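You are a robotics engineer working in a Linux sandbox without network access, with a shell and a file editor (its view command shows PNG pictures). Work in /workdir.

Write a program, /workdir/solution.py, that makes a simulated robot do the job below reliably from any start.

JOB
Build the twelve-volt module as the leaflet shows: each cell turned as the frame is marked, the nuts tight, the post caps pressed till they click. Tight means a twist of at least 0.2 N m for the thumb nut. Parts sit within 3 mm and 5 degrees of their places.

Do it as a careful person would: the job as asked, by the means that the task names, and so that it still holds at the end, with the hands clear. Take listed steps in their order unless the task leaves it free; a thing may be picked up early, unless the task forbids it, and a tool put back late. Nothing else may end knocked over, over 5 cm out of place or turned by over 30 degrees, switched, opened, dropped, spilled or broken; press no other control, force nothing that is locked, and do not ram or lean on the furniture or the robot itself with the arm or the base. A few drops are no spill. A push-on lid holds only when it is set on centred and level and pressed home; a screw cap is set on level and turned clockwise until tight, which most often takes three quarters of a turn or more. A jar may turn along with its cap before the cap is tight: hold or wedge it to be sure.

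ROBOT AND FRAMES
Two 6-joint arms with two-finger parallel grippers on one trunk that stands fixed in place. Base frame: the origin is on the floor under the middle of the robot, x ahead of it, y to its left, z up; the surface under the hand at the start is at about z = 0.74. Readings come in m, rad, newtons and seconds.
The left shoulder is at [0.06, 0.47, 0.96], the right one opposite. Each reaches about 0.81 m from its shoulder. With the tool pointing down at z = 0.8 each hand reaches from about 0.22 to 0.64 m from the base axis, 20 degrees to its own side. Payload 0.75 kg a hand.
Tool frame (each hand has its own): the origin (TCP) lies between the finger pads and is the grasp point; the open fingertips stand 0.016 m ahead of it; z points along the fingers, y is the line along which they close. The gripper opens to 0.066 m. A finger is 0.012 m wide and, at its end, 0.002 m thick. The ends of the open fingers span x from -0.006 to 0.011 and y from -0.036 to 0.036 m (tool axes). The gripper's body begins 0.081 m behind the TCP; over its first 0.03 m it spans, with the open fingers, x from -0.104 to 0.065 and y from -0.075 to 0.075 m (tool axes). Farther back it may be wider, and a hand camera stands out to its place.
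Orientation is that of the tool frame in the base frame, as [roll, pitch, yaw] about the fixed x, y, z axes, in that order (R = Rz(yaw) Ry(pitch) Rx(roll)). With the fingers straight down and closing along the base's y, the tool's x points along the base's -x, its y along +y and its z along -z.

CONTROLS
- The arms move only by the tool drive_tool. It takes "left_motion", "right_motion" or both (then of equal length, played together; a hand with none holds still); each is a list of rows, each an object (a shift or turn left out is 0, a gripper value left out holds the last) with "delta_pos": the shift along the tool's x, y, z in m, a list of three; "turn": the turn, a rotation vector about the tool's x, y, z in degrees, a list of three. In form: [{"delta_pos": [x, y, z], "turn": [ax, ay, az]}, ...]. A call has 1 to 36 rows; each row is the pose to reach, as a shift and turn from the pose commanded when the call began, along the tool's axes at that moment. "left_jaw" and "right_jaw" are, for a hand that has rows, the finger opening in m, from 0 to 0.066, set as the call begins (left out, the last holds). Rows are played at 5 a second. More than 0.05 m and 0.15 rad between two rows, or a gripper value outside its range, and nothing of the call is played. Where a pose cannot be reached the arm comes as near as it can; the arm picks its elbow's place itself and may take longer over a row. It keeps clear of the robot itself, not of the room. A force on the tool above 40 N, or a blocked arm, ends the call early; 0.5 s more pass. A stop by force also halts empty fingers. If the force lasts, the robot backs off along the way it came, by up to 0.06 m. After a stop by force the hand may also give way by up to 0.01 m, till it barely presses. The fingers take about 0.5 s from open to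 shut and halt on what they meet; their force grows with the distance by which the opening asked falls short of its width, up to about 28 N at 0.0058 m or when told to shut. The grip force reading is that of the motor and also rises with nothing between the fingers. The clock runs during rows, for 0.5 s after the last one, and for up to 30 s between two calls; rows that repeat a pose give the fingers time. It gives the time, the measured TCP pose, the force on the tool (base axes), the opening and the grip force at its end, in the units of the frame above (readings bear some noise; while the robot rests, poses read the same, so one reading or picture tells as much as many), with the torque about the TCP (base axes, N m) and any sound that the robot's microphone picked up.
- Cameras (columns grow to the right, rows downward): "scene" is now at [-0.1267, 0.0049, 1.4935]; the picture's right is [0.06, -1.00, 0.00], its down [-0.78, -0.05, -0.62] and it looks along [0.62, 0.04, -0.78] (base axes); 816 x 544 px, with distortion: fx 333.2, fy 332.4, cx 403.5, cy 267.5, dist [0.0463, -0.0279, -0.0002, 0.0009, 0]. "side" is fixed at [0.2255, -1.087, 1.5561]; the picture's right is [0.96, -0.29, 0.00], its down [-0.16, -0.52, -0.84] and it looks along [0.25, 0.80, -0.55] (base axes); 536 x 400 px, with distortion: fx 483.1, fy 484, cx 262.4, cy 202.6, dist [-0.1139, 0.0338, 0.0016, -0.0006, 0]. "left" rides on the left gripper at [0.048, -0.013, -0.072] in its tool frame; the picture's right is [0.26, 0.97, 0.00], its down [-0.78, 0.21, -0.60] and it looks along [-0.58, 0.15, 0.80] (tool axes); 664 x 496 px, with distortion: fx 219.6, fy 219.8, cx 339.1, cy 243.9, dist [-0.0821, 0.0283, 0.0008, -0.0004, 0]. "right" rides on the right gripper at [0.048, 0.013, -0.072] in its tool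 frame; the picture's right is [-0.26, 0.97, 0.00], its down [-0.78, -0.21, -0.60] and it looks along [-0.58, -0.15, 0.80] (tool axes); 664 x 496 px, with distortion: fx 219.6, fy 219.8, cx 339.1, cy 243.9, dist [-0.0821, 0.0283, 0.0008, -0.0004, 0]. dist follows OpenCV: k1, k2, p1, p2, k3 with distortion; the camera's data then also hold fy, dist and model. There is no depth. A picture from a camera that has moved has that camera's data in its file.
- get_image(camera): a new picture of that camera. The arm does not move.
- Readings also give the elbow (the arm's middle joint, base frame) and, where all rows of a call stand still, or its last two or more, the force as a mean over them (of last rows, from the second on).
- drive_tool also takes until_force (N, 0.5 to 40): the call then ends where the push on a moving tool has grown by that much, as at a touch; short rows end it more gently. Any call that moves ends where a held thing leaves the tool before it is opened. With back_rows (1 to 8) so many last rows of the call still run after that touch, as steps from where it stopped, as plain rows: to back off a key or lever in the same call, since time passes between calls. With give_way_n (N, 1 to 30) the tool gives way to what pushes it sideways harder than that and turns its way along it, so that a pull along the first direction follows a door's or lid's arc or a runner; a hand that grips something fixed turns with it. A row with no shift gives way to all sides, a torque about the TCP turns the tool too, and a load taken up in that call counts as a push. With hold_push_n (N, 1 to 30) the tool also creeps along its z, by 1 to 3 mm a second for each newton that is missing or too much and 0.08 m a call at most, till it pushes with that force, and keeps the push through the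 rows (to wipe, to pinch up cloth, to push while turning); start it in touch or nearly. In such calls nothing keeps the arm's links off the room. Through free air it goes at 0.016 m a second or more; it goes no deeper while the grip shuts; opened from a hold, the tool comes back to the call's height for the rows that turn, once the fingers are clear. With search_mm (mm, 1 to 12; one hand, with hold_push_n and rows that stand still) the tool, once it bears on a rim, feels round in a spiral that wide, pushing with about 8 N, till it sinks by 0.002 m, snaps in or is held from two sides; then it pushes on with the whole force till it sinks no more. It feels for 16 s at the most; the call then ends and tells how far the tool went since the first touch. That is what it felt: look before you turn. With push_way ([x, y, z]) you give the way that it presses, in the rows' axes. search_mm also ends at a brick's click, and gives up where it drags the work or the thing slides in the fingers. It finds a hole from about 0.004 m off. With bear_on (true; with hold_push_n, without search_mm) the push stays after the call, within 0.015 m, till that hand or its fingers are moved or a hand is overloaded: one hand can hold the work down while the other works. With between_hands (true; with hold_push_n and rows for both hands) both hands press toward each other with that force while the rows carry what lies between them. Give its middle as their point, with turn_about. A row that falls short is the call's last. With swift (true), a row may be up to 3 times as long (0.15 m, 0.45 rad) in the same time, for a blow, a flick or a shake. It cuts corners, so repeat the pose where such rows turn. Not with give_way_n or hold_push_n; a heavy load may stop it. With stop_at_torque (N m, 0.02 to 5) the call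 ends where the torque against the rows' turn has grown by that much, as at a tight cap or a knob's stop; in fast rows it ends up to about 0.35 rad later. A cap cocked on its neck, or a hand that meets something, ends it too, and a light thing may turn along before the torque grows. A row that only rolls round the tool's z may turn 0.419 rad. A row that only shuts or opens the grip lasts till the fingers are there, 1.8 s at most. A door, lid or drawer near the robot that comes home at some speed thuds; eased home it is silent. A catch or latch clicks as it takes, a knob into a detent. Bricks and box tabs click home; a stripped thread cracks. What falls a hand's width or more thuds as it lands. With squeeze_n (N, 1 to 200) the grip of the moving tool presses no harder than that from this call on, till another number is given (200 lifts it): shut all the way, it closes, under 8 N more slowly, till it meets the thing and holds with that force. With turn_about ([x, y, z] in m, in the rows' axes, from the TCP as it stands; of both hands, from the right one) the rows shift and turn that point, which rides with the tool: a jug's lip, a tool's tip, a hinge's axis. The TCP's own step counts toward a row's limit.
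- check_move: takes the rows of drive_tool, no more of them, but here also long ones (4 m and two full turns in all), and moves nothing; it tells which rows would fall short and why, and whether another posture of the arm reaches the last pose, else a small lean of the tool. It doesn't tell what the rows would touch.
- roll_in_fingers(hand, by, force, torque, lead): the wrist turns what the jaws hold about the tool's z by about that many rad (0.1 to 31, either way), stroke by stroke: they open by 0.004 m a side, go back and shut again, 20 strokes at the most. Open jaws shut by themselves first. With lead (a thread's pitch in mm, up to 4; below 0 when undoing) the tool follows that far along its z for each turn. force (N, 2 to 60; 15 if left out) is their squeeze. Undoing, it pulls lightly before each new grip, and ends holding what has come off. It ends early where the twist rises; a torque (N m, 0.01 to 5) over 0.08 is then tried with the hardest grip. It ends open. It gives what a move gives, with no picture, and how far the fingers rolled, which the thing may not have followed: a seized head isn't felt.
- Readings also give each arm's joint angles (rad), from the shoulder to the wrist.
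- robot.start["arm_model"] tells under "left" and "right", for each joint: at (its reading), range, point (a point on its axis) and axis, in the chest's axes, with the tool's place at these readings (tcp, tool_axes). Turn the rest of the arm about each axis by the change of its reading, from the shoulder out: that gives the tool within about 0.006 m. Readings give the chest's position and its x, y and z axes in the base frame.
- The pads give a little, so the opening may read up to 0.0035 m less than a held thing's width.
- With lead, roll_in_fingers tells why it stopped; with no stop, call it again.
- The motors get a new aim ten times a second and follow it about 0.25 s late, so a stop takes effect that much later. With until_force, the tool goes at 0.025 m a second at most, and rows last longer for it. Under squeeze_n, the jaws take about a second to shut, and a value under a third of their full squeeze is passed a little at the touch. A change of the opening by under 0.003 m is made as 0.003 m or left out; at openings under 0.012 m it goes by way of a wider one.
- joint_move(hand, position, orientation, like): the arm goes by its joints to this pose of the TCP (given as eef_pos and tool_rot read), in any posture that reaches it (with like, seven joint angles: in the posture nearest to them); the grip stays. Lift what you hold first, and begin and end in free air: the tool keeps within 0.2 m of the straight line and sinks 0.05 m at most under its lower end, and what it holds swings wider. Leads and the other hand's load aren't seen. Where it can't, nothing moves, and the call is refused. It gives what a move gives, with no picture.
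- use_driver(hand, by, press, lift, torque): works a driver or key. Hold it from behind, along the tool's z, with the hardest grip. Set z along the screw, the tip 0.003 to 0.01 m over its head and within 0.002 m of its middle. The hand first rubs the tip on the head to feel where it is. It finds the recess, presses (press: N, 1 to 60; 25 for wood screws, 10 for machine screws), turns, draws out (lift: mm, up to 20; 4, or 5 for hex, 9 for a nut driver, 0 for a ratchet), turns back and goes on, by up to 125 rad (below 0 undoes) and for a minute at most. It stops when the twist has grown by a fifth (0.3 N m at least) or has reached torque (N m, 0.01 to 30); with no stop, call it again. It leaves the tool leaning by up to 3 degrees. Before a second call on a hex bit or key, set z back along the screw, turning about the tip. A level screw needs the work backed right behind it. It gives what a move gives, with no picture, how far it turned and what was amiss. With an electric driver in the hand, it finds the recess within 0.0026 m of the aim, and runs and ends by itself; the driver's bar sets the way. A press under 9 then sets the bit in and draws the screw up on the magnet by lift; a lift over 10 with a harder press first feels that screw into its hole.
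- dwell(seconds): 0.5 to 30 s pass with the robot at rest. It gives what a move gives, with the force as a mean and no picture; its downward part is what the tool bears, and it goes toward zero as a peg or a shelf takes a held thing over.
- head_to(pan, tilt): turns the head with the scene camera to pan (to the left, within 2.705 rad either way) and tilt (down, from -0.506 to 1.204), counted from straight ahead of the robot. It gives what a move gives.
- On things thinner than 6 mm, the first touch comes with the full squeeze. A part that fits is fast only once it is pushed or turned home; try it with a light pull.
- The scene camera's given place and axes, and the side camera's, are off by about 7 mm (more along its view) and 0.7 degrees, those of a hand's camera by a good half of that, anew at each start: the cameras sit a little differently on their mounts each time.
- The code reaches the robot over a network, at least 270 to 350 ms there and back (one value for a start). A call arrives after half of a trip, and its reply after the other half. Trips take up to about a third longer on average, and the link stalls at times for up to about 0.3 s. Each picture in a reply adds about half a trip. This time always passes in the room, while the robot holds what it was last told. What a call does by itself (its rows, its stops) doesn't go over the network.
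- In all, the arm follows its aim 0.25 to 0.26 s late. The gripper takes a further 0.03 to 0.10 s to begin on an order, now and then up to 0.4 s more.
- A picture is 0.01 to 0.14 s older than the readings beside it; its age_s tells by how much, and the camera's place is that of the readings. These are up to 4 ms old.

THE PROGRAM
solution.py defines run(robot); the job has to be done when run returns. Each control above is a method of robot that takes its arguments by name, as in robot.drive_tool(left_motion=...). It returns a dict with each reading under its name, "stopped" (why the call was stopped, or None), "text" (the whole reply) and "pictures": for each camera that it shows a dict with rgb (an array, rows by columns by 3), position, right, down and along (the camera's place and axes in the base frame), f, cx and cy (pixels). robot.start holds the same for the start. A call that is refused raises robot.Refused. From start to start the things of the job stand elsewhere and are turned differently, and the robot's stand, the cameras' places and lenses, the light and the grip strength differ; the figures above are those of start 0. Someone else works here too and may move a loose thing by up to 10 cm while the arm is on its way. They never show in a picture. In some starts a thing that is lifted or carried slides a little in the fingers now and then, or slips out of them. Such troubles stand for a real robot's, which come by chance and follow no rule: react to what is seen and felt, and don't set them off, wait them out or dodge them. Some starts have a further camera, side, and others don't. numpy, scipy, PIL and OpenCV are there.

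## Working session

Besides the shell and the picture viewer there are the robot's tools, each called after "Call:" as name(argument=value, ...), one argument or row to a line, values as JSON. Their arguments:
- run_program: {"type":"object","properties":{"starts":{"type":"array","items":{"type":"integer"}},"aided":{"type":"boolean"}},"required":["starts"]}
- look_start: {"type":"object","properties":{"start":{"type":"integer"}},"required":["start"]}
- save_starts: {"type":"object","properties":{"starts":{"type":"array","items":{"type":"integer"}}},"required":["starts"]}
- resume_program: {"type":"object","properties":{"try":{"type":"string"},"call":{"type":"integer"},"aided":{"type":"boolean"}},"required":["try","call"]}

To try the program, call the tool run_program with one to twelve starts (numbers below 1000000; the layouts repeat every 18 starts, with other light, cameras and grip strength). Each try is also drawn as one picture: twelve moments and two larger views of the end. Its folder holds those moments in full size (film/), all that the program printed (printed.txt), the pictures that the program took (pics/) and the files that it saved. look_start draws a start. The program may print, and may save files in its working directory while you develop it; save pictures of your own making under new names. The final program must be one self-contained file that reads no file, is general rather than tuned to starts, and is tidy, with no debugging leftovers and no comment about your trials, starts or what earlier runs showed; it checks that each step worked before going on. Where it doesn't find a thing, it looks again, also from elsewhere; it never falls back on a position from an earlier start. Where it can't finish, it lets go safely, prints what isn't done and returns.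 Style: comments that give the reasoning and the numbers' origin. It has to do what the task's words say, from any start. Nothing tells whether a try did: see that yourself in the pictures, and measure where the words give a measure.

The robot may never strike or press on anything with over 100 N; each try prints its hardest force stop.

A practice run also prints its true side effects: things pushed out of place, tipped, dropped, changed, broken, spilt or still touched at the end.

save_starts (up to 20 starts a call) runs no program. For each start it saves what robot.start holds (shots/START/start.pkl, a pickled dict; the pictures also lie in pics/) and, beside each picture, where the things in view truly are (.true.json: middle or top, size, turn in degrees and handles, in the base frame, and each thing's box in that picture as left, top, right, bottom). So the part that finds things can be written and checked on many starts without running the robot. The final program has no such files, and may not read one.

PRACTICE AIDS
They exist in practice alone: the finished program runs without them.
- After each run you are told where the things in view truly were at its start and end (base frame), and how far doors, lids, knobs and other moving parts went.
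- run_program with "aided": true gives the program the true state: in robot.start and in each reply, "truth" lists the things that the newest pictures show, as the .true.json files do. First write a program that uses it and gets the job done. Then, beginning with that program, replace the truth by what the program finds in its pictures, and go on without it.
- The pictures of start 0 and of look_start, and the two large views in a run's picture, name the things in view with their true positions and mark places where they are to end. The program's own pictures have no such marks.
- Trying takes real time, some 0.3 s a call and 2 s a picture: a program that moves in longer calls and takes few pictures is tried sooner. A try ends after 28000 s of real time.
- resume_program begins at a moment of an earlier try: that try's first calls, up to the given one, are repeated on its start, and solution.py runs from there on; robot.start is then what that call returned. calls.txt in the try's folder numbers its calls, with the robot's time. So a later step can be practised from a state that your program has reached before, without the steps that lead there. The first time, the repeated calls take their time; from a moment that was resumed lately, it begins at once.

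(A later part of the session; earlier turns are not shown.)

```bash
cd /workdir; cp -r src dev/src_ctx11a; cat src/f_bench.py
```

```text
# ------------------------------------------------------------------ what stands where

CELLS = ('cell', 'red-post cell', 'black-post cell')
KIT = {'red-post cell': 1, 'black-post cell': 1, 'cell': 2, 'link': 3, 'nut': 6,
       'red cap': 1, 'black cap': 1}
FLOORS = {'mat': TABLE, 'tray': TABLE + 4 * MM}
MIDDLE = np.array([0.5, 0, TABLE])


class Thing:
    def __init__(self, kind, T, floor='mat'):
        self.kind, self.T, self.floor = kind, T, floor
        self.local = None       # its pose in the hand that holds it, or on the frame
        self.turned = 0.0       # how far a nut has been run down, in rad

    @property
    def shape(self):
        return SHAPES[self.kind]

    @property
    def place(self):
        return self.T[:3, 3]

    @property
    def tilt(self):
        return min((UPRIGHT,) + self.shape.falls, key=lambda tilt: norm(tipped(tilt)[2] - self.T[2, :3]))

    @property
    def heading(self):
        return yaw_of(self.T[:3, :3] @ tipped(self.tilt).T)

    @property
    def ground(self):
        """The point of its floor under it."""
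        return np.r_[self.place[:2], FLOORS[self.floor]]

    @property
    def flush(self):
        """Its pose, were it to lie flush on its floor."""
        return self.shape.laid(self.tilt, self.ground, self.heading)

    @property
    def level(self):
        """Its pose without the slight slant that a single picture leaves uncertain."""
        T = pose(self.flush[:3, :3], self.place)
        return T if norm(T[2, :3] - self.T[2, :3]) < 4 * DEG else self.T

    def gap(self, points, enough):
        return self.shape.gap(apply(inv(self.T), points), enough)


def rate(view, kind, T, floor, parts=None):
    """A score up to 1.2 for a part of this kind near T in the head's picture, and that part."""
    shape = SHAPES[kind]
    parts = parts or [(shape, np.eye(4))]
    if kind == 'cell' or len(parts) > 1:
        # Its colours leave a cell's or the module's pose more uncertain than the edges can pull in.
        T = jostle(view, T, parts, 16 * MM, 16 * DEG)
    fit = refine(view, T, parts, [4 * MM, 4 * MM, 0.1 * MM, 1e-3, 1e-3, 0.1], floor=floor, spans=(3, 2))
    colour = resemblance(view, shape, fit.T[:3, :3], fit.T[None, :3, 3], floor)[0]
    return colour * (fit.support + 0.2), Thing(kind, fit.T, floor)


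def kind_of_cell(view, T):
    """The kind whose colours agree best with the picture where either post would stand."""
    points = [(x + 5.5 * MM * np.cos(a), 5.5 * MM * np.sin(a), z) for x in (-STUD_X, STUD_X)
              for a in np.arange(8) * 45 * DEG for z in np.linspace(PAD_TOP + 2 * MM, POST_TOP - 2 * MM, 5)]
    uv = view.project(apply(T, points))
    u, v = np.int32(np.round(uv[view.shows(uv)])).T
    rays, seen = view.rays(np.c_[u, v]), colour_codes(view)[v, u]
    return max(CELLS, key=lambda kind: AGREEMENT[cast([(SHAPES[kind], T)], view.eye, rays)[1], seen].sum())


class Bench:
    """The things on the bench and the two arms, and the looking that keeps both up to date."""

    def __init__(self, robot):
        self.robot = robot
        self.left, self.right = self.arms = Arm(robot, 'left'), Arm(robot, 'right')
        self.left.partner, self.right.partner = self.right, self.left
        self.frame = self.tray = self.area = self.landmark = None
        self.loose, self.fitted = [], []
        self.ghosts = []        # (kind, place) of what was sighted from afar, but not from close by
        self.head_error = np.eye(4)
        # Covariance of both arms' joint offsets and of the frame's x, y and yaw. The offsets
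        # are those that put the fingers some millimetres and 2 to 6 degrees off, as is told.
        self.belief = np.diag(np.r_[np.tile([.02, .008, .008, .04, .025, .04], 2), 0, 0, 0] ** 2)

    def things(self, *but):
        return [thing for thing in [self.frame, self.tray] + self.fitted + self.loose
                if thing and thing not in but]

    def bodies(self, *but):
        return [(thing.shape, thing.T) for thing in self.things(*but)]

    def set_frame(self, T):
        self.frame.T = T
        for thing in self.fitted:
            thing.T = T @ thing.local

    def module(self):
        return [(SHAPES['frame'], np.eye(4))] + [(thing.shape, thing.local) for thing in self.fitted]

    def stock(self, kind):
        """The loose things that may be of this kind: a toppled cell does not show which it is."""
        return [thing for thing in self.loose if thing.kind == kind or kind in CELLS and thing.tilt in TOPPLED]

    # ---- all that a picture shows

    def gather(self, view, kind, count, near=MIDDLE, radius=0.7, floor='mat', tilts=(UPRIGHT,)):
        """Up to count things of this kind round near, in places that nothing known takes up."""
        near = np.r_[near[:2], FLOORS[floor]]
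        spotted = [T for tilt in tilts if count > 0 for _, T in
                   spot(view, SHAPES[kind], near, radius, count=2 * count + 2, floor=floor, area=self.area, tilt=tilt)]
        parts, found = None, []
        if kind == 'frame' and self.fitted:
            # The cells hide much of the frame that it is spotted by.
            parts, spotted = self.module(), spotted + [self.frame.flush]
        for score, thing in sorted((rate(view, kind, T, floor, parts) for T in spotted), key=lambda pair: -pair[0]):
            thing.kind = kind_of_cell(view, thing.T) if kind == 'cell' else kind
            core = apply(thing.T, 0.7 * thing.shape.cage + 0.15 * (thing.shape.low + thing.shape.high))
            free = all(other.gap(core, MM) > 0 for other in found + self.things())
            # A part on the module also looks like one on the mat behind it.
            sight = apply(thing.T, (0, 0, thing.shape.high[2])) - view.eye
            free &= cast([(part.shape, part.T) for part in self.fitted], view.eye, sight[None] / norm(sight))[0][0] > norm(sight)
            ghost = any(what == thing.kind and norm(place - thing.place) < 0.02 for what, place in self.ghosts)
            say('   seen', thing.kind, score, thing.place * 1e3, thing.tilt, free, ghost)  # DEV
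            if score > 0.25 and (kind == 'frame' or free and not ghost) and len(found) < count:
                found.append(thing)
        return found

    def take_stock(self, view, kind, near=MIDDLE, radius=0.7):
        """Adds those missing parts of this kind that the picture shows to the loose ones."""
        kinds = CELLS if kind in CELLS else (kind,)

        def missing():
            known = self.fitted + self.loose + [arm.held for arm in self.arms if arm.held]
            return sum(KIT[each] for each in kinds) - sum(thing.kind in kinds for thing in known)

        self.tray = self.tray or next(iter(self.gather(view, 'tray', 1, near, radius)), None)
        # The nuts come in the tray; other small parts lie in it only if they have dropped.
        falls = SHAPES[kind].falls
        for in_tray, on_mat in (((UPRIGHT,) * (kind == 'nut'), (UPRIGHT,)), ((UPRIGHT,) + falls, falls)):
            if kind not in CELLS and self.tray:
                self.loose += self.gather(view, kind, missing(), self.tray.place, 0.09, 'tray', in_tray)
            self.loose += self.gather(view, kinds[0], missing(), near, radius, 'mat', on_mat)

    # ---- from the head

    def head_view(self):
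        picture = self.robot.get_image(camera='scene')['pictures']['scene']
        view = View(picture, self.head_error @ told_pose(picture))
        LOG.append(dict(what='scene', camera=view.camera, call=CALLS[0]))  # DEV
        return view

    def survey(self):
        """Finds the frame, the tray and all loose parts anew."""
        view = self.head_view()
        self.area, self.tray, self.loose = mat_area(view), None, []
        for frame in self.gather(view, 'frame', 1):
            self.frame = self.frame or frame
            self.set_frame(frame.T)
        for kind in ('cell', 'link', 'red cap', 'black cap', 'nut'):
            self.take_stock(view, kind)
        if len(self.loose + self.fitted) != 15: say('NOTE survey', {kind: len(self.stock(kind)) for kind in KIT if self.stock(kind)})  # DEV

    def calibrate_head(self):
        """Sets the head's camera right by the frame, which the hands have placed much better."""
        view, known = self.head_view(), upright(*self.frame.place[:2], TABLE, yaw_of(self.frame.T))
        sway = np.eye(6)
        sway[:3, 3:] = np.cross(np.eye(3), known[:3, 3] - view.eye).T
        # The task gives the camera's errors: some 7 mm and 0.7 degrees, or 5 cm at worst on the bench.
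        doubt = sway @ np.diag(np.repeat([7 * MM, 0.7 * DEG], 3) ** 2) @ sway.T
        for seen in self.gather(view, 'frame', 1, known[:3, 3], 0.05):
            fit = refine(view, seen.T, self.module(), doubt, spans=(3, 2, 2), prior=known)
            say('head', fit.support, difference(known, fit.T) * [1e3, 1e3, 1e3, 57, 57, 57])  # DEV
            if fit.support > 0.6 and norm(difference(known, fit.T)[3:]) < 4 * DEG:
                self.head_error = known @ inv(fit.T) @ self.head_error
                return
        raise Setback('the head does not see the frame where the hands did')

    # ---- from the hands

    def joints_of(self, arm):
        first = 6 * self.arms.index(arm)
        return slice(first, first + 6)

    def doubt(self, arm, T, across, turn):
        """Covariance of where a thing that stands at about T appears to this hand's camera."""
        J, joints = arm.sway(T[:3, 3]), self.joints_of(arm)
        own = np.array([across, across, 1.5 * MM, 0.5 * DEG, 0.5 * DEG, turn])
        return J @ self.belief[joints, joints] @ J.T + np.diag(own ** 2)

    def learn_offsets(self, arm, fit):
        """Kalman step: the frame stands level on the bench, and still unless it was moved."""
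        H = np.zeros((6, 15))
        H[:, self.joints_of(arm)] = -arm.sway(fit.T[:3, 3])
        H[[0, 1, 5], [12, 13, 14]] = 1
        # What constant offsets leave unexplained: the joints give a little under load.
        noise = fit.covariance + np.diag(np.repeat([1.2 * MM, 0.3 * DEG], 3) ** 2)
        for _ in range(2):
            if self.landmark is None:
                self.landmark = upright(*fit.T[:2, 3], TABLE, yaw_of(fit.T))
                self.belief[12:], self.belief[:, 12:] = 0, 0
                self.belief[12:, 12:] = np.diag([0.1, 0.1, 0.5]) ** 2
            miss = difference(fit.T, self.landmark)
            weight = np.linalg.inv(H @ self.belief @ H.T + noise)
            say('   learn', arm.name, miss * [1e3, 1e3, 1e3, 57, 57, 57], miss @ weight @ miss)  # DEV
            if miss @ weight @ miss < 30:
                break
            self.landmark = None
        else:
            return fit.T
        gain = self.belief @ H.T @ weight
        step, before = gain @ miss, arm.tool
        self.belief -= gain @ H @ self.belief
        for each in self.arms:
            each.offsets = each.offsets + step[self.joints_of(each)]
        self.landmark = nudged(self.landmark, np.r_[step[12:14], 0, 0, 0, step[14]])
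        return arm.tool @ inv(before) @ fit.T

    def search(self, arm, view, thing, parts, others):
        """The best fit of the thing: where it was last, then ever farther from there."""
        def merit(fit):
            colour = resemblance(view, thing.shape, fit.T[:3, :3], fit.T[None, :3, 3], thing.floor)[0]
            return fit.support * max(colour, 0.01) ** 0.5 * (fit.count >= 20)

        best = refine(view, thing.T, parts, self.doubt(arm, thing.flush, 5 * MM, 3 * DEG), others,
                      thing.floor, spans=(8, 4, 2), prior=thing.flush)
        say('   direct', thing.kind, best.support, best.count, difference(best.T, thing.T) * [1e3, 1e3, 1e3, 57, 57, 57])  # DEV
        # From afar, a small part looks much the same however it lies; a cell does not.
        tilts = (UPRIGHT,) + thing.shape.falls * (thing.kind not in CELLS or thing.tilt != UPRIGHT)
        # A right fit finds over 0.8 of its edges. The frame loses more of them from close by,
        # and through the parts' play on it.
        enough = 0.58 if thing is self.frame else 0.7
        # Whoever else works here may have moved it by 10 cm.
        for radius, swing, doubtful in ((0.03, 15 * DEG, enough + 0.12 * (thing is not self.frame)), (0.14, np.pi, enough)):
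            if best.support > doubtful:
                break
            spotted = [pair for tilt in tilts for pair in spot(
                view, thing.shape, thing.ground, radius + 0.02 * (tilt != thing.tilt), thing.heading,
                swing if tilt == thing.tilt else np.pi, 3, thing.floor, tilt=tilt)]
            starts = [T for colour, T in sorted(spotted, key=lambda pair: -pair[0])[:7]
                      if colour > 0.1 and all(norm(other.place - T[:3, 3]) > 0.02 for other in self.loose if other is not thing)]
            if thing.kind in CELLS:
                starts = [jostle(view, T, parts, 14 * MM, 12 * DEG, others) for T in [thing.flush] + starts]
            for T in starts:
                fit = refine(view, T, parts, self.doubt(arm, T, 6 * MM, 5 * DEG), others, thing.floor, spans=(12, 7, 4, 2))
                say('   spot', radius, merit(fit), fit.support, fit.count, Thing(thing.kind, fit.T).tilt, difference(fit.T, thing.T)[:3] * 1e3)  # DEV
                best = fit if merit(fit) > 1.1 * merit(best) else best
        LOG.append(dict(what='fit', kind=thing.kind, T=best.T, prior=thing.T, support=best.support, count=best.count, call=CALLS[0], parts=names(parts), others=names(others), floor=thing.floor))  # DEV
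        # Where it was expected, it may be partly hidden. Elsewhere, some clutter always fits a little.
        if best.support < enough - 0.17 * (norm(best.T[:3, 3] - thing.place) < 0.02) or best.count < 20:
            self.ghosts.append((thing.kind, thing.place))
            raise Setback(f'the {thing.kind} is not to be seen')
        return best

    def find(self, arm, view, thing):
        """Updates a loose thing's pose from a hand's picture; returns how far it changed."""
        before = copy.copy(thing)
        thing.T = self.search(arm, view, thing, [(thing.shape, np.eye(4))], self.bodies(thing)).T
        if thing.kind in CELLS:
            thing.kind = kind_of_cell(view, thing.T)
        if thing.kind != before.kind or norm(thing.T[2, :3] - before.T[2, :3]) > 10 * DEG:
            raise Moved(f'the {before.kind} is not what or not as it seemed')
        return norm(thing.place - before.place)

    def find_frame(self, arm, view):
        """Updates the frame's pose from a hand's picture; returns how far it changed."""
        others = self.bodies(self.frame, *self.fitted) + arm.load()
        before = self.frame.place
        fit = self.search(arm, view, self.frame, self.module(), others)
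        self.set_frame(self.learn_offsets(arm, fit) if fit.support > 0.7 and not arm.held else fit.T)
        view.camera = arm.tool @ arm.mount
        return norm(self.frame.place - before)

    def focus(self, arm, view, seat):
        """Fits the module to the cells under this seat alone: each has a millimetre's play."""
        cells = [thing for thing in self.fitted
                 if thing.kind in CELLS and abs(thing.local[1, 3] - seat[1, 3]) < 0.6 * PITCH]
        fit = refine(view, self.frame.T, [(cell.shape, cell.local) for cell in cells],
                     np.repeat([1.0 * MM, 0.2 * DEG], 3), self.bodies(*cells) + arm.load(), spans=(3, 2)) if cells else None
        if fit and fit.support > 0.6:
            say('   focus', fit.support, fit.count, (apply(fit.T, seat[:3, 3]) - apply(self.frame.T, seat[:3, 3])) * 1e3)  # DEV
            self.set_frame(fit.T)

    def find_fitted(self, arm, view, thing):
        """The pose of a part on its seat or up to a nut's thread above it; None if it isn't there."""
        self.focus(arm, view, thing.local)
        spread = np.r_[MM, MM, 3 * MM, np.full(3, 1.5 * DEG)]
        fits = [refine(view, shifted(thing.T, [0, 0, lift]), [(thing.shape, np.eye(4))], spread, self.bodies(thing))
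                for lift in (0, 4 * MM, 8 * MM)]
        best = max(fits, key=lambda fit: fit.support)
        LOG.append(dict(what='fit', kind=thing.kind, T=best.T, prior=thing.T, support=best.support, count=best.count, call=CALLS[0], parts=[(thing.kind, np.eye(4))], others=names(self.bodies(thing)), floor='mat'))  # DEV
        colour = resemblance(view, thing.shape, best.T[:3, :3], best.T[None, :3, 3], None)[0]
        say('   inspect', thing.kind, best.support, best.count, difference(best.T, thing.T) * [1e3, 1e3, 1e3, 57, 57, 57], colour)  # DEV
        # An empty seat has edges too, but not the part's colours.
        return best.T if best.support > 0.55 and best.support * colour > 0.2 else None

    def find_held(self, arm, view):
        """Updates how the held thing sits in the hand; returns whether the picture shows it."""
        thing, tool = arm.held, arm.tool
        # The pads fix its y, roll and yaw; along them it can slide, and pitch about them.
        sway = np.kron(np.eye(2), tool[:3, :3])
        sway[:3, 3:] = np.cross(tool[:3, :3].T, tool[:3, :3] @ (thing.local[:3, 3] - PAD)).T
        doubt = sway @ np.diag(np.r_[2.5 * MM, 0.5 * MM, 2.5 * MM, 0.7 * DEG, 4 * DEG, 0.7 * DEG] ** 2) @ sway.T
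        known, best, best_merit = tool @ thing.local, Fit(None), 0
        for slide, pitch, span in [(0, 0, 4)] + list(itertools.product((0, 7 * MM), np.array([0, 12, -12, 26, -26]) * DEG, [12])):
            start = tool @ pose(rot_y(pitch), PAD + [0, 0, slide]) @ pose(p=-PAD) @ thing.local
            fit = refine(view, start, [(thing.shape.crown, np.eye(4))], doubt, self.bodies(), spans=(span, 6, 3, 2),
                         prior=start if slide or pitch else tool @ arm.gripped)
            # A dark part's outline is easily mistaken for a shadow's, which would put the part
            # nearer to the camera: so a change has to be paid for with more support.
            change = difference(fit.T, known)
            merit = fit.support - 0.04 * np.sqrt(change @ np.linalg.solve(doubt, change))
            if merit > best_merit:
                best, best_merit = fit, merit
            if best_merit > 0.62:
                break
        say('   held', thing.kind, best.support, best.count, best.support and difference(inv(tool) @ best.T, thing.local) * [1e3, 1e3, 1e3, 57, 57, 57])  # DEV
        LOG.append(dict(what='fit', kind=thing.kind, held=True, T=best.T, prior=tool @ thing.local, support=best.support, count=best.count, call=CALLS[0], parts=[(thing.kind, np.eye(4))], others=names(self.bodies()), floor='mat'))  # DEV
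        if best.support > 0.55:
            thing.local = inv(tool) @ best.T
        return best.support > 0.55
```

```bash
cd /workdir; cat src/h_job.py
```

```text
# ------------------------------------------------------------------ the job

# The parts' places on the frame, in the leaflet's order. The marked strip reads + - + - from
# the left, and each cell has that terminal towards it, so the posts end up at the front corners.
SLOTS = (1.5 * PITCH, 0.5 * PITCH, -0.5 * PITCH, -1.5 * PITCH)
NEAR, FAR = SLOT_X - STUD_X, SLOT_X + STUD_X
LINKS = ((FAR, PITCH), (NEAR, 0), (FAR, -PITCH))
TAB = 1.5 * MM
STEPS = (
    [(kind, upright(SLOT_X, y, FLOOR, yaw)) for kind, y, yaw in
     zip(('red-post cell', 'cell', 'cell', 'black-post cell'), SLOTS, (np.pi, 0, np.pi, 0))]
    + [('link', upright(x, y, FLOOR + PAD_TOP)) for x, y in LINKS]
    + [('nut', upright(x, y + side * PITCH / 2, FLOOR + PAD_TOP + TAB)) for x, y in LINKS for side in (1, -1)]
    + [('red cap', upright(NEAR, SLOTS[0], FLOOR + PAD_TOP)), ('black cap', upright(NEAR, SLOTS[3], FLOOR + PAD_TOP))])
# How far above its seat a part first meets what guides it: the slot's rim, a stud or a post.
ENTRY = {**dict.fromkeys(CELLS, WALL_TOP - FLOOR), 'link': STUD_TOP - PAD_TOP, 'nut': STUD_TOP - PAD_TOP - TAB,
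         **dict.fromkeys(('red cap', 'black cap'), POST_TOP - PAD_TOP)}
THREAD = 7 * MM             # a nut slips down its stud to this height; seven turns remain
ROUND_NUT = 0.037           # the jaws' opening that clears a nut's knob by 6 mm a side
FINGERTIP = np.array([3.4, 0, 16.4]) * MM   # the middle of the shut fingers' end


class Job(Handling):
    """The leaflet's steps, each with its check."""

    done = 0

    def prepare(self):
        """Finds the things, and lets each hand learn its own errors on the frame."""
        self.park()
        # The mat fills the view at a tilt of 0.87; the other ones are for a second look.
        for pan, tilt in ((0.0, 0.87), (0.25, 0.75), (-0.25, 1.0)):
            self.robot.head_to(pan=pan, tilt=tilt)
            self.survey()
            if self.frame:
                break
        else:
            raise Setback('the frame is not to be seen')
        for arm in self.arms:
            side = np.sign(arm.shoulder[1])
            # Leant back a little, the camera has plain mat behind the fingertips.
            arm.jump(hand_pose((0.36, 0.3 * side, 0.95), lean=(0, 10 * DEG, 0)))
            arm.calibrate_camera()
            # Views from three sides and slants tell the six joints' offsets apart.
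            for ahead, aside, height, yaw, slant in ((-0.1, 0.08, 0.17, -35, 20), (-0.03, 0.1, 0.16, -85, 15),
                                                     (-0.13, 0.02, 0.14, 15, 25)):
                place = self.frame.place + [ahead, side * aside, height]
                place -= (place - arm.shoulder) * [1, 1, 0] * max(0, 1 - 0.68 / norm((place - arm.shoulder)[:2]))
                lean = rot_z(side * yaw * DEG) @ [0, -slant * DEG, 0]
                self.travel(arm, arm.leant_into_reach(hand_pose(place, side * yaw * DEG, lean)), jaw=WIDE)
                self.find_frame(arm, arm.look())
            self.stand_aside(arm)
        say('offsets', self.left.offsets * 1e3, self.right.offsets * 1e3, np.sqrt(np.diag(self.belief)) * 1e3)  # DEV
        self.park()
        self.calibrate_head()
        self.survey()

    # ---- the frame

    def workable(self, T, spare):
        """Whether the left hand can stand upright over every terminal of a frame at T."""
        return all(self.left.reaches(hand_pose(apply(T, (x, y, 0.155)), -1.0), spare)
                   and lifts(self.left, 'cell', apply(T, (SLOT_X, y, 0)), spare)
                   for x in (NEAR, FAR) for y in SLOTS[::3])

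    def plan_slide(self, direct):
        """A way for the frame to a workable place, and the loose things that stand in it."""
        start, plans = upright(*self.frame.place[:2], TABLE, yaw_of(self.frame.T)), []
        box = self.frame.shape
        corners = np.array(list(itertools.product(*zip(box.low, box.high))))
        others = self.things(self.frame, *self.fitted)
        cages = [apply(inv(start), apply(thing.T, thing.shape.cage))[:, :2] for thing in others]

        def gaps(places):
            moves = (places - start[:3, 3]) @ start[:3, :2]
            return np.array([np.maximum(box.low[:2] - (cage - moves[:, None]), cage - moves[:, None] - box.high[:2]).max(2).min()
                             for cage in cages])

        wanted = np.minimum(0.02, gaps(start[None, :3, 3]) - 3 * MM)
        for x, y in itertools.product(np.arange(0.33, 0.46, 0.015), np.arange(0.16, 0.3, 0.01)):
            goal = pose(start[:3, :3], (x, y, TABLE))
            # Its right side has to leave the strip free that both hands reach.
            outline = apply(goal, corners)
            if not self.workable(goal, 0.018) or outline[:, 1].min() < 0.04 or depth_in(self.area, outline).min() < 0.012:
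                continue
            for via in [[(x, start[1, 3], TABLE)]] + [[]] * direct:
                stops = np.array([start[:3, 3]] + via + [goal[:3, 3]])
                way = polyline(stops, 0.015)
                blocking = [thing for thing, tight in zip(others, gaps(way) < wanted) if tight]
                if self.tray not in blocking:
                    cost = norm(np.diff(stops, axis=0)).sum() + sum(0.3 if thing.kind in CELLS else 0.1 for thing in blocking)
                    plans.append((cost + 0.5 * abs(x - 0.38), [pose(start[:3, :3], p) for p in way], blocking))
        if not plans:
            raise Setback('there is no way to slide the frame within reach')
        return min(plans, key=lambda plan: plan[0])[1:]

    def slide_frame(self):
        """Draws the frame to where the left hand reaches all of it; as it stands, no hand does."""
        for _ in range(24):
            if self.workable(self.frame.T, 6 * MM) and self.frame.place[1] > 0.1:
                return
            grasps = [self.plan_grasp(arm, self.frame) for arm in self.arms]
            # If the right hand has to begin, the frame comes towards the robot first.
            way, blocking = self.plan_slide(direct=grasps[0] is not None)
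            # Caps would be left between the frame and the handover, and the first cell behind the frame.
            blocking = [thing for thing in self.loose if 'cap' in thing.kind and thing.place[1] < 0.1] + blocking
            blocking += [cell for cell in self.stock(STEPS[0][0]) if not lifts(self.left, cell.kind, cell.place, 6 * MM)]
            say('slide', self.frame.place * 1e3, '->', way[-1][:3, 3] * 1e3, len(way), [t.kind for t in blocking])  # DEV
            if blocking:
                self.bring_near(blocking, np.concatenate([apply(T, self.frame.shape.cage) for T in way]))
                continue
            options = [(arm, grasp, list(itertools.takewhile(lambda T: arm.reaches(T @ grasp.local, 0.006), way)))
                       for arm, grasp in zip(self.arms, grasps) if grasp]
            # Taken off its middle, the frame turns as it slides: so only far enough for a better hold.
            options = [(arm, grasp, part[:5] if grasp.width < 0.01 else part) for arm, grasp, part in options]
            if not options:
                raise Setback('neither hand gets at the frame')
            self.drag(*max(options, key=lambda option: len(option[2]) - option[1].cost / 100))
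        raise Setback('the frame does not come within reach')

    def drag(self, arm, grasp, way):
        say('drag', arm.name, grasp.cost, way[-1][:3, 3] * 1e3)  # DEV
        self.grip(arm, self.frame, grasp)
        # Aimed 7 mm higher, the soft arm takes a part of the frame's weight off the mat.
        goals = [raised(T @ grasp.local, 7 * MM) for T in way[2::2] + way[-1:]]
        stopped = arm.follow(goals, pace=0.012)['stopped']
        # The soft joints trail by some centimetres under the 15 to 20 N that it takes. The
        # second pull starts from the strained arm, so it needs less than that on top.
        beyond = shifted(goals[-1], (goals[-1] - arm.tool)[:3, 3] * [0.6, 0.6, 0])
        say('   lag', difference(goals[-1], arm.tool) * [1e3, 1e3, 1e3, 57, 57, 57], arm.width)  # DEV
        if not stopped and arm.reaches(beyond):
            arm.follow([beyond], pace=0.012)
        arm.relax()
        say('   lag', difference(goals[-1], arm.tool) * [1e3, 1e3, 1e3, 57, 57, 57], arm.width)  # DEV
        T = arm.tool @ inv(grasp.local)
        self.set_frame(upright(*T[:2, 3], TABLE, yaw_of(T)))
        self.landmark = None
        self.let_go(arm, grasp.opening, 0.08)
        self.find_frame(arm, arm.look())

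    # ---- the parts

    def fetch(self, kind):
        """Ends with a part of this kind upright in the left hand."""
        for _ in range(12):
            if self.left.held:
                return
            self.look_for(kind)
            stock = sorted(self.stock(kind), key=lambda thing: norm(thing.place - self.left.shoulder) + (thing.tilt != UPRIGHT))
            for thing in stock:
                grasp = self.takeable(thing, thing.level)
                if grasp:
                    say('take', kind, thing.place * 1e3)  # DEV
                    return self.take(self.left, thing, grasp, fine=True)
            self.bring_near(stock)
        raise Setback(f'the {kind} does not come within reach')

    def over(self, seat, height):
        """The tool's pose that holds the part this high over its seat."""
        thing = self.left.held
        T = self.frame.T @ raised(seat, height)
        # Where the part may be turned, the jaws close along the cells, clear of the links.
        turn = wrap(yaw_of(self.frame.T) - np.pi / 2 - yaw_of(pose((T @ inv(thing.local))[:3, :3] @ DOWN)))
        if thing.shape.period:
            turn = thing.shape.period * np.round(turn / thing.shape.period)
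        return T @ upright(0, 0, 0, turn) @ inv(thing.local)

    def line_up(self, seat):
        """Brings the part over its seat. Both are seen in one picture, so the arm's errors cancel."""
        arm = self.left
        entry = ENTRY[arm.held.kind]
        self.travel(arm, self.over(seat, entry + 0.03))
        for k in range(6):
            view = arm.look()
            if self.find_frame(arm, view) > 0.02:
                raise Moved('the frame stands elsewhere')
            if not self.find_held(arm, view):
                raise Setback(f'the {arm.held.kind} does not show in the hand')
            self.focus(arm, view, seat)
            goal = self.over(seat, entry + 7 * MM)
            miss = difference(arm.tool @ arm.held.local, goal @ arm.held.local)
            say('   line up', miss * [1e3, 1e3, 1e3, 57, 57, 57])  # DEV
            if k and norm(miss[:2]) < 1.6 * MM and norm(miss[3:]) < 1.2 * DEG:
                return
            arm.move(goal, pace=0.015)

    def on_seat(self, seat):
        """The held part's pose, counted from its seat."""
        return inv(self.frame.T @ seat) @ self.left.tool @ self.left.held.local

    def lower(self, seat):
        """Lowers the part into or onto what guides it, and on until it bears."""
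        arm, kind = self.left, self.left.held.kind
        entry, rest = ENTRY[kind], THREAD * (kind == 'nut')
        # No more than 7 mm past the rim at first: blocked there, the arm presses with some 10 N.
        reply = arm.follow([self.over(seat, entry - 7 * MM)], pace=0.007)
        say('   in', self.on_seat(seat)[2, 3] * 1e3, reply['left_force'], arm.width)  # DEV
        if self.on_seat(seat)[2, 3] > entry - 3.3 * MM and not reply['stopped']:
            arm.send([arm.aim] * 2, hold_push_n=8, search_mm=6)
            say('   searched', self.on_seat(seat)[2, 3] * 1e3)  # DEV
        if self.on_seat(seat)[2, 3] < entry - 3.3 * MM and kind != 'nut':
            # A cap is only set on here; it is pressed home later, slowly and from above.
            arm.follow([raised(arm.tool, -self.on_seat(seat)[2, 3] - 4 * MM * ('cap' not in kind))], pace=0.008)
            say('   down', self.on_seat(seat)[2, 3] * 1e3, arm.width)  # DEV
        # One that has slipped out may well have dropped into place: the inspection tells.
        if arm.holding:
            # It may have slid or tipped in the fingers instead of going down.
            self.find_held(arm, arm.look())
            T = self.on_seat(seat)
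            say('   seated', kind, T[:3, 3] * 1e3, tilt_of(T) / DEG)  # DEV
            if T[2, 3] > rest + min(5 * MM, 0.6 * (entry - rest)) or tilt_of(T) > 7 * DEG:
                raise Moved(f'the {kind} does not go down on its seat')

    def count_as_fitted(self, seat):
        """Books the left hand's part as on its seat, until an inspection finds otherwise."""
        thing, self.left.held = self.left.held, None
        thing.local, thing.T, self.landmark = seat, self.frame.T @ seat, None
        self.fitted.append(thing)

    def fit(self, kind, seat):
        """Sets a part on its seat and lets go of it."""
        arm = self.left
        if not self.workable(self.frame.T, 0):
            self.put_away(arm)
        if not arm.held:
            self.slide_frame()
        self.fetch(kind)
        self.line_up(seat)
        checkpoint(self, 'lined')  # DEV
        arm.clicked = False
        self.lower(seat)
        self.count_as_fitted(seat)
        if arm.adrift or kind in CELLS:
            arm.relax()
        self.let_go(arm, arm.grasp.width + 5.5 * MM)

    def inspect(self, thing, highest):
        """Checks from up to three sides that the part is in place, at most this high over its seat."""
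        arm, seen = self.left, False
        for yaw in np.array([-90, -45, -125]) * DEG:
            station = self.frame.T @ hand_pose(thing.local[:3, 3] + [0, 0, thing.shape.high[2] + 0.045], yaw)
            if yaw != -90 * DEG or norm((station - arm.tool)[:3, 3]) > 0.04:
                self.travel(arm, arm.leant_into_reach(station), jaw=0.05)
            view = arm.look()
            self.find_frame(arm, view)
            T = self.find_fitted(arm, view, thing)
            if T is not None:
                off, seen = difference(T, thing.T), True
                # The task's limits: 3 mm and 5 degrees.
                if off[2] < highest and norm(off[:2]) < 3 * MM and norm(off[3:]) < 5 * DEG:
                    return
        if not seen:
            self.fitted.remove(thing)
        raise Setback(f'the {thing.kind} is not in its place')

    # ---- nuts and caps

    def round_nut(self, nut, roll, tips):
        """The tool's pose with this roll, and with the fingertips this high over the nut's seat."""
        square = nut.T @ hand_pose((0, 0, tips + FINGERTIP[2]), -np.pi / 2)
        # The nut comes 2 mm nearer to the pads' middle than the TCP is, or it rolls out under torque.
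        return square @ upright(0, 0, 0, roll - self.left.readings_for(square)[5]) @ upright(-2 * MM, 0, 0)

    def regrip(self, nut, roll, tips):
        """Opens, turns back to this roll, and sets the fingertips this high round the nut."""
        arm, goal = self.left, self.round_nut(nut, roll, tips)
        if arm.adrift:
            arm.relax()
        if arm.roll(roll, jaw=ROUND_NUT)['stopped']:
            raise Setback('the open fingers met something beside the nut')
        arm.regain_track()
        say('   regrip', (arm.tool - goal)[:3, 3] * 1e3)  # DEV
        for _ in range(4):
            if norm((goal - arm.tool)[:3, 3]) < 1.8 * MM:
                return
            arm.move(goal, within=1.5 * MM, pace=0.01)
            arm.relax()
        if norm((goal - arm.tool)[:3, 3]) > 2.5 * MM:
            raise Setback('the hand does not settle round the nut')

    def twist(self, nut, roll, **options):
        """Turns the nut until the wrist has this roll; returns the torque, and whether that ended it."""
        arm = self.left
        before = arm.angles[5]
        reply = arm.roll(roll, **options)
        say('   turn', arm.angles[5], reply['left_moment'][2], arm.width, reply['left_gripper_force'])  # DEV
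        if not 0.021 < arm.width < 0.026 or 'torque' not in (reply['stopped'] or 'torque'):
            raise Setback('the fingers lost the nut')
        nut.turned += arm.angles[5] - before
        return reply['left_moment'][2], bool(reply['stopped'])

    def tighten(self, nut):
        """Runs a nut down stroke by stroke, and twists it until the wrist's torque shows it tight."""
        arm = self.left
        middle = arm.readings_for(nut.T @ hand_pose((0, 0, 0.03), -np.pi / 2))[5]
        self.travel(arm, self.round_nut(nut, middle, 0.032), jaw=ROUND_NUT)
        # The torque reading holds the joint's own friction, some 0.06 N m; free strokes show it.
        roll, running = middle, [0.06]
        # For the first four turns the knob stands so high that the fingertips can pass over the
        # link's sleeve, 12.5 mm above the seat. A light grip, some 12 N, does for these.
        while nut.turned < 3.2 * 2 * np.pi:
            self.regrip(nut, roll, 15.5 * MM)
            running.append(self.twist(nut, 2.8, jaw=0.0215)[0])
            roll = -2.8
        # From then on they have to stay beside the sleeve: 0.6 rad to either side.
        for _ in range(44):
            self.regrip(nut, middle - 0.6, 10 * MM)
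            torque, stopped = self.twist(nut, middle + 0.6, step=0.25, jaw=0, stop_at_torque=0.2)
            if not stopped:
                running.append(torque)
                continue
            # The 0.2 N m that are asked, and twice the reading's noise on top. Small steps,
            # since the knob's ribs let the torque rise and fall.
            self.regrip(nut, middle - 0.6, 10 * MM)
            arm.jaws(0)
            while arm.aim[5] < middle + 0.3:
                if self.twist(nut, arm.aim[5] + 0.06)[0] - np.median(running) > 0.26:
                    say('   tight', np.median(running), len(running), nut.turned)  # DEV
                    return self.let_go(arm, arm.width + 5.5 * MM)
        raise Setback('the nut does not come tight')

    def press(self, cap):
        """Presses on the cap with shut fingers, harder and harder until it has clicked."""
        arm = self.left
        top = cap.T @ hand_pose((0, 0, cap.shape.high[2]), -np.pi / 2) @ pose(p=-FINGERTIP)
        self.travel(arm, raised(top, 0.014), jaw=0, within=1.5 * MM)
        arm.follow([raised(top, 2 * MM)], pace=0.006)
        for force in (14, 22, 30):
            arm.send([arm.aim] * 18, hold_push_n=force)
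            say('   press', force, difference(arm.tool, top)[:3] * 1e3)  # DEV
            if arm.clicked:
                return self.travel(arm, raised(top, 0.035), jaw=0.035)
        # The microphone may have missed the click.
        if not self.withstands_pull(cap):
            raise Setback(f'the {cap.kind} does not click')

    def withstands_pull(self, cap):
        """Pulls at the cap with a squeeze of 2 N, whose friction is under the 5 N that a push fit bears."""
        arm = self.left
        hold = cap.T @ hand_pose((0, 0, 18 * MM + PAD[2]), -np.pi / 2)
        self.travel(arm, raised(hold, 0.02), jaw=0.036)
        arm.move(hold, within=1.5 * MM, pace=0.01)
        arm.drive([arm.aim] * 8, jaw=0, squeeze=2)
        arm.follow([raised(hold, 8 * MM)], pace=0.004, squeeze=2)
        pinched, T = 0.019 < arm.width < 0.025, self.find_fitted(arm, arm.look(), cap)
        arm.follow([hold], pace=0.004, squeeze=2)
        self.let_go(arm, 0.03, 0.03)
        return pinched and T is not None and T[2, 3] - cap.place[2] < 6 * MM

    # ---- all of it

    def step(self, number):
        """One step of the leaflet, taken up wherever an earlier attempt left it."""
        kind, seat = STEPS[number]
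        if len(self.fitted) == number:
            self.fit(kind, seat)
        thing = self.fitted[number]
        fasten = self.tighten if kind == 'nut' else self.press if 'cap' in kind else None
        if fasten:
            self.inspect(thing, THREAD + 4.5 * MM)
            before = thing.place
            fasten(thing)
        self.inspect(thing, 4.5 * MM)
        # A finger that has shoved the whole module feels much like a tight nut.
        if fasten and norm((thing.place - before)[:2]) > 5 * MM:
            raise Moved('the module has shifted under the hand')

    def put_away(self, arm):
        """Stands what the hand holds on the mat: on a handy spot, or else where it came from."""
        if arm.holding:
            spot = self.free_spot(arm, arm.held, arm.grasp, NOTHING)
            self.set_down(arm, arm.held.level if spot is None else spot)
        elif arm is self.left and arm.held and arm.held.kind == STEPS[len(self.fitted)][0]:
            # Lost right over its seat, it may well have dropped into place.
            seat = STEPS[len(self.fitted)][1]
            if norm(self.on_seat(seat)[:2, 3]) < 0.015:
                self.count_as_fitted(seat)
        arm.held = None

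    def withdraw(self):
        """Empties the hands and takes them out of the way."""
        for arm in self.arms:
            self.put_away(arm)
            if arm.tool[2, 3] < 0.92:
                arm.relax()
                self.let_go(arm, arm.width + 5 * MM, 0.05)
        self.park()

    def attempt(self, action, *details):
        """Tries an action until it works, ten times at most, finding all things anew in between."""
        setback = None
        for count in range(10):
            try:
                # What was merely moved has just been seen in its new place.
                if setback and (self.right.held or count % 3 == 0 or not isinstance(setback, Moved)):
                    self.withdraw()
                    self.survey()
                return action(*details)
            # A ValueError is how a fit ends on a picture that holds nothing to fit.
            except (Setback, self.robot.Refused, ValueError) as trouble:
                say('SETBACK', repr(trouble))  # DEV
                checkpoint(self, 'setback')  # DEV
                setback = trouble
        raise Setback(str(setback))

    def build(self):
        """Does the job, or as much of it as it can, and ends with the hands empty and clear."""
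        try:
            if not self.done: self.attempt(self.prepare)  # DEV
            # FINAL self.attempt(self.prepare)
            while self.done < len(STEPS):
                self.attempt(self.step, self.done)
                self.done += 1
                checkpoint(self, 'step')  # DEV
            print('The module is built.')
        except Setback as trouble:
            print(f'Not done, since {trouble}:', ', '.join(kind for kind, _ in STEPS[self.done:]))
        try:
            self.attempt(self.withdraw)
        except Setback as trouble:
            print(f'The hands are not clear, since {trouble}.')


def run(robot):
    Job(robot).build()
```

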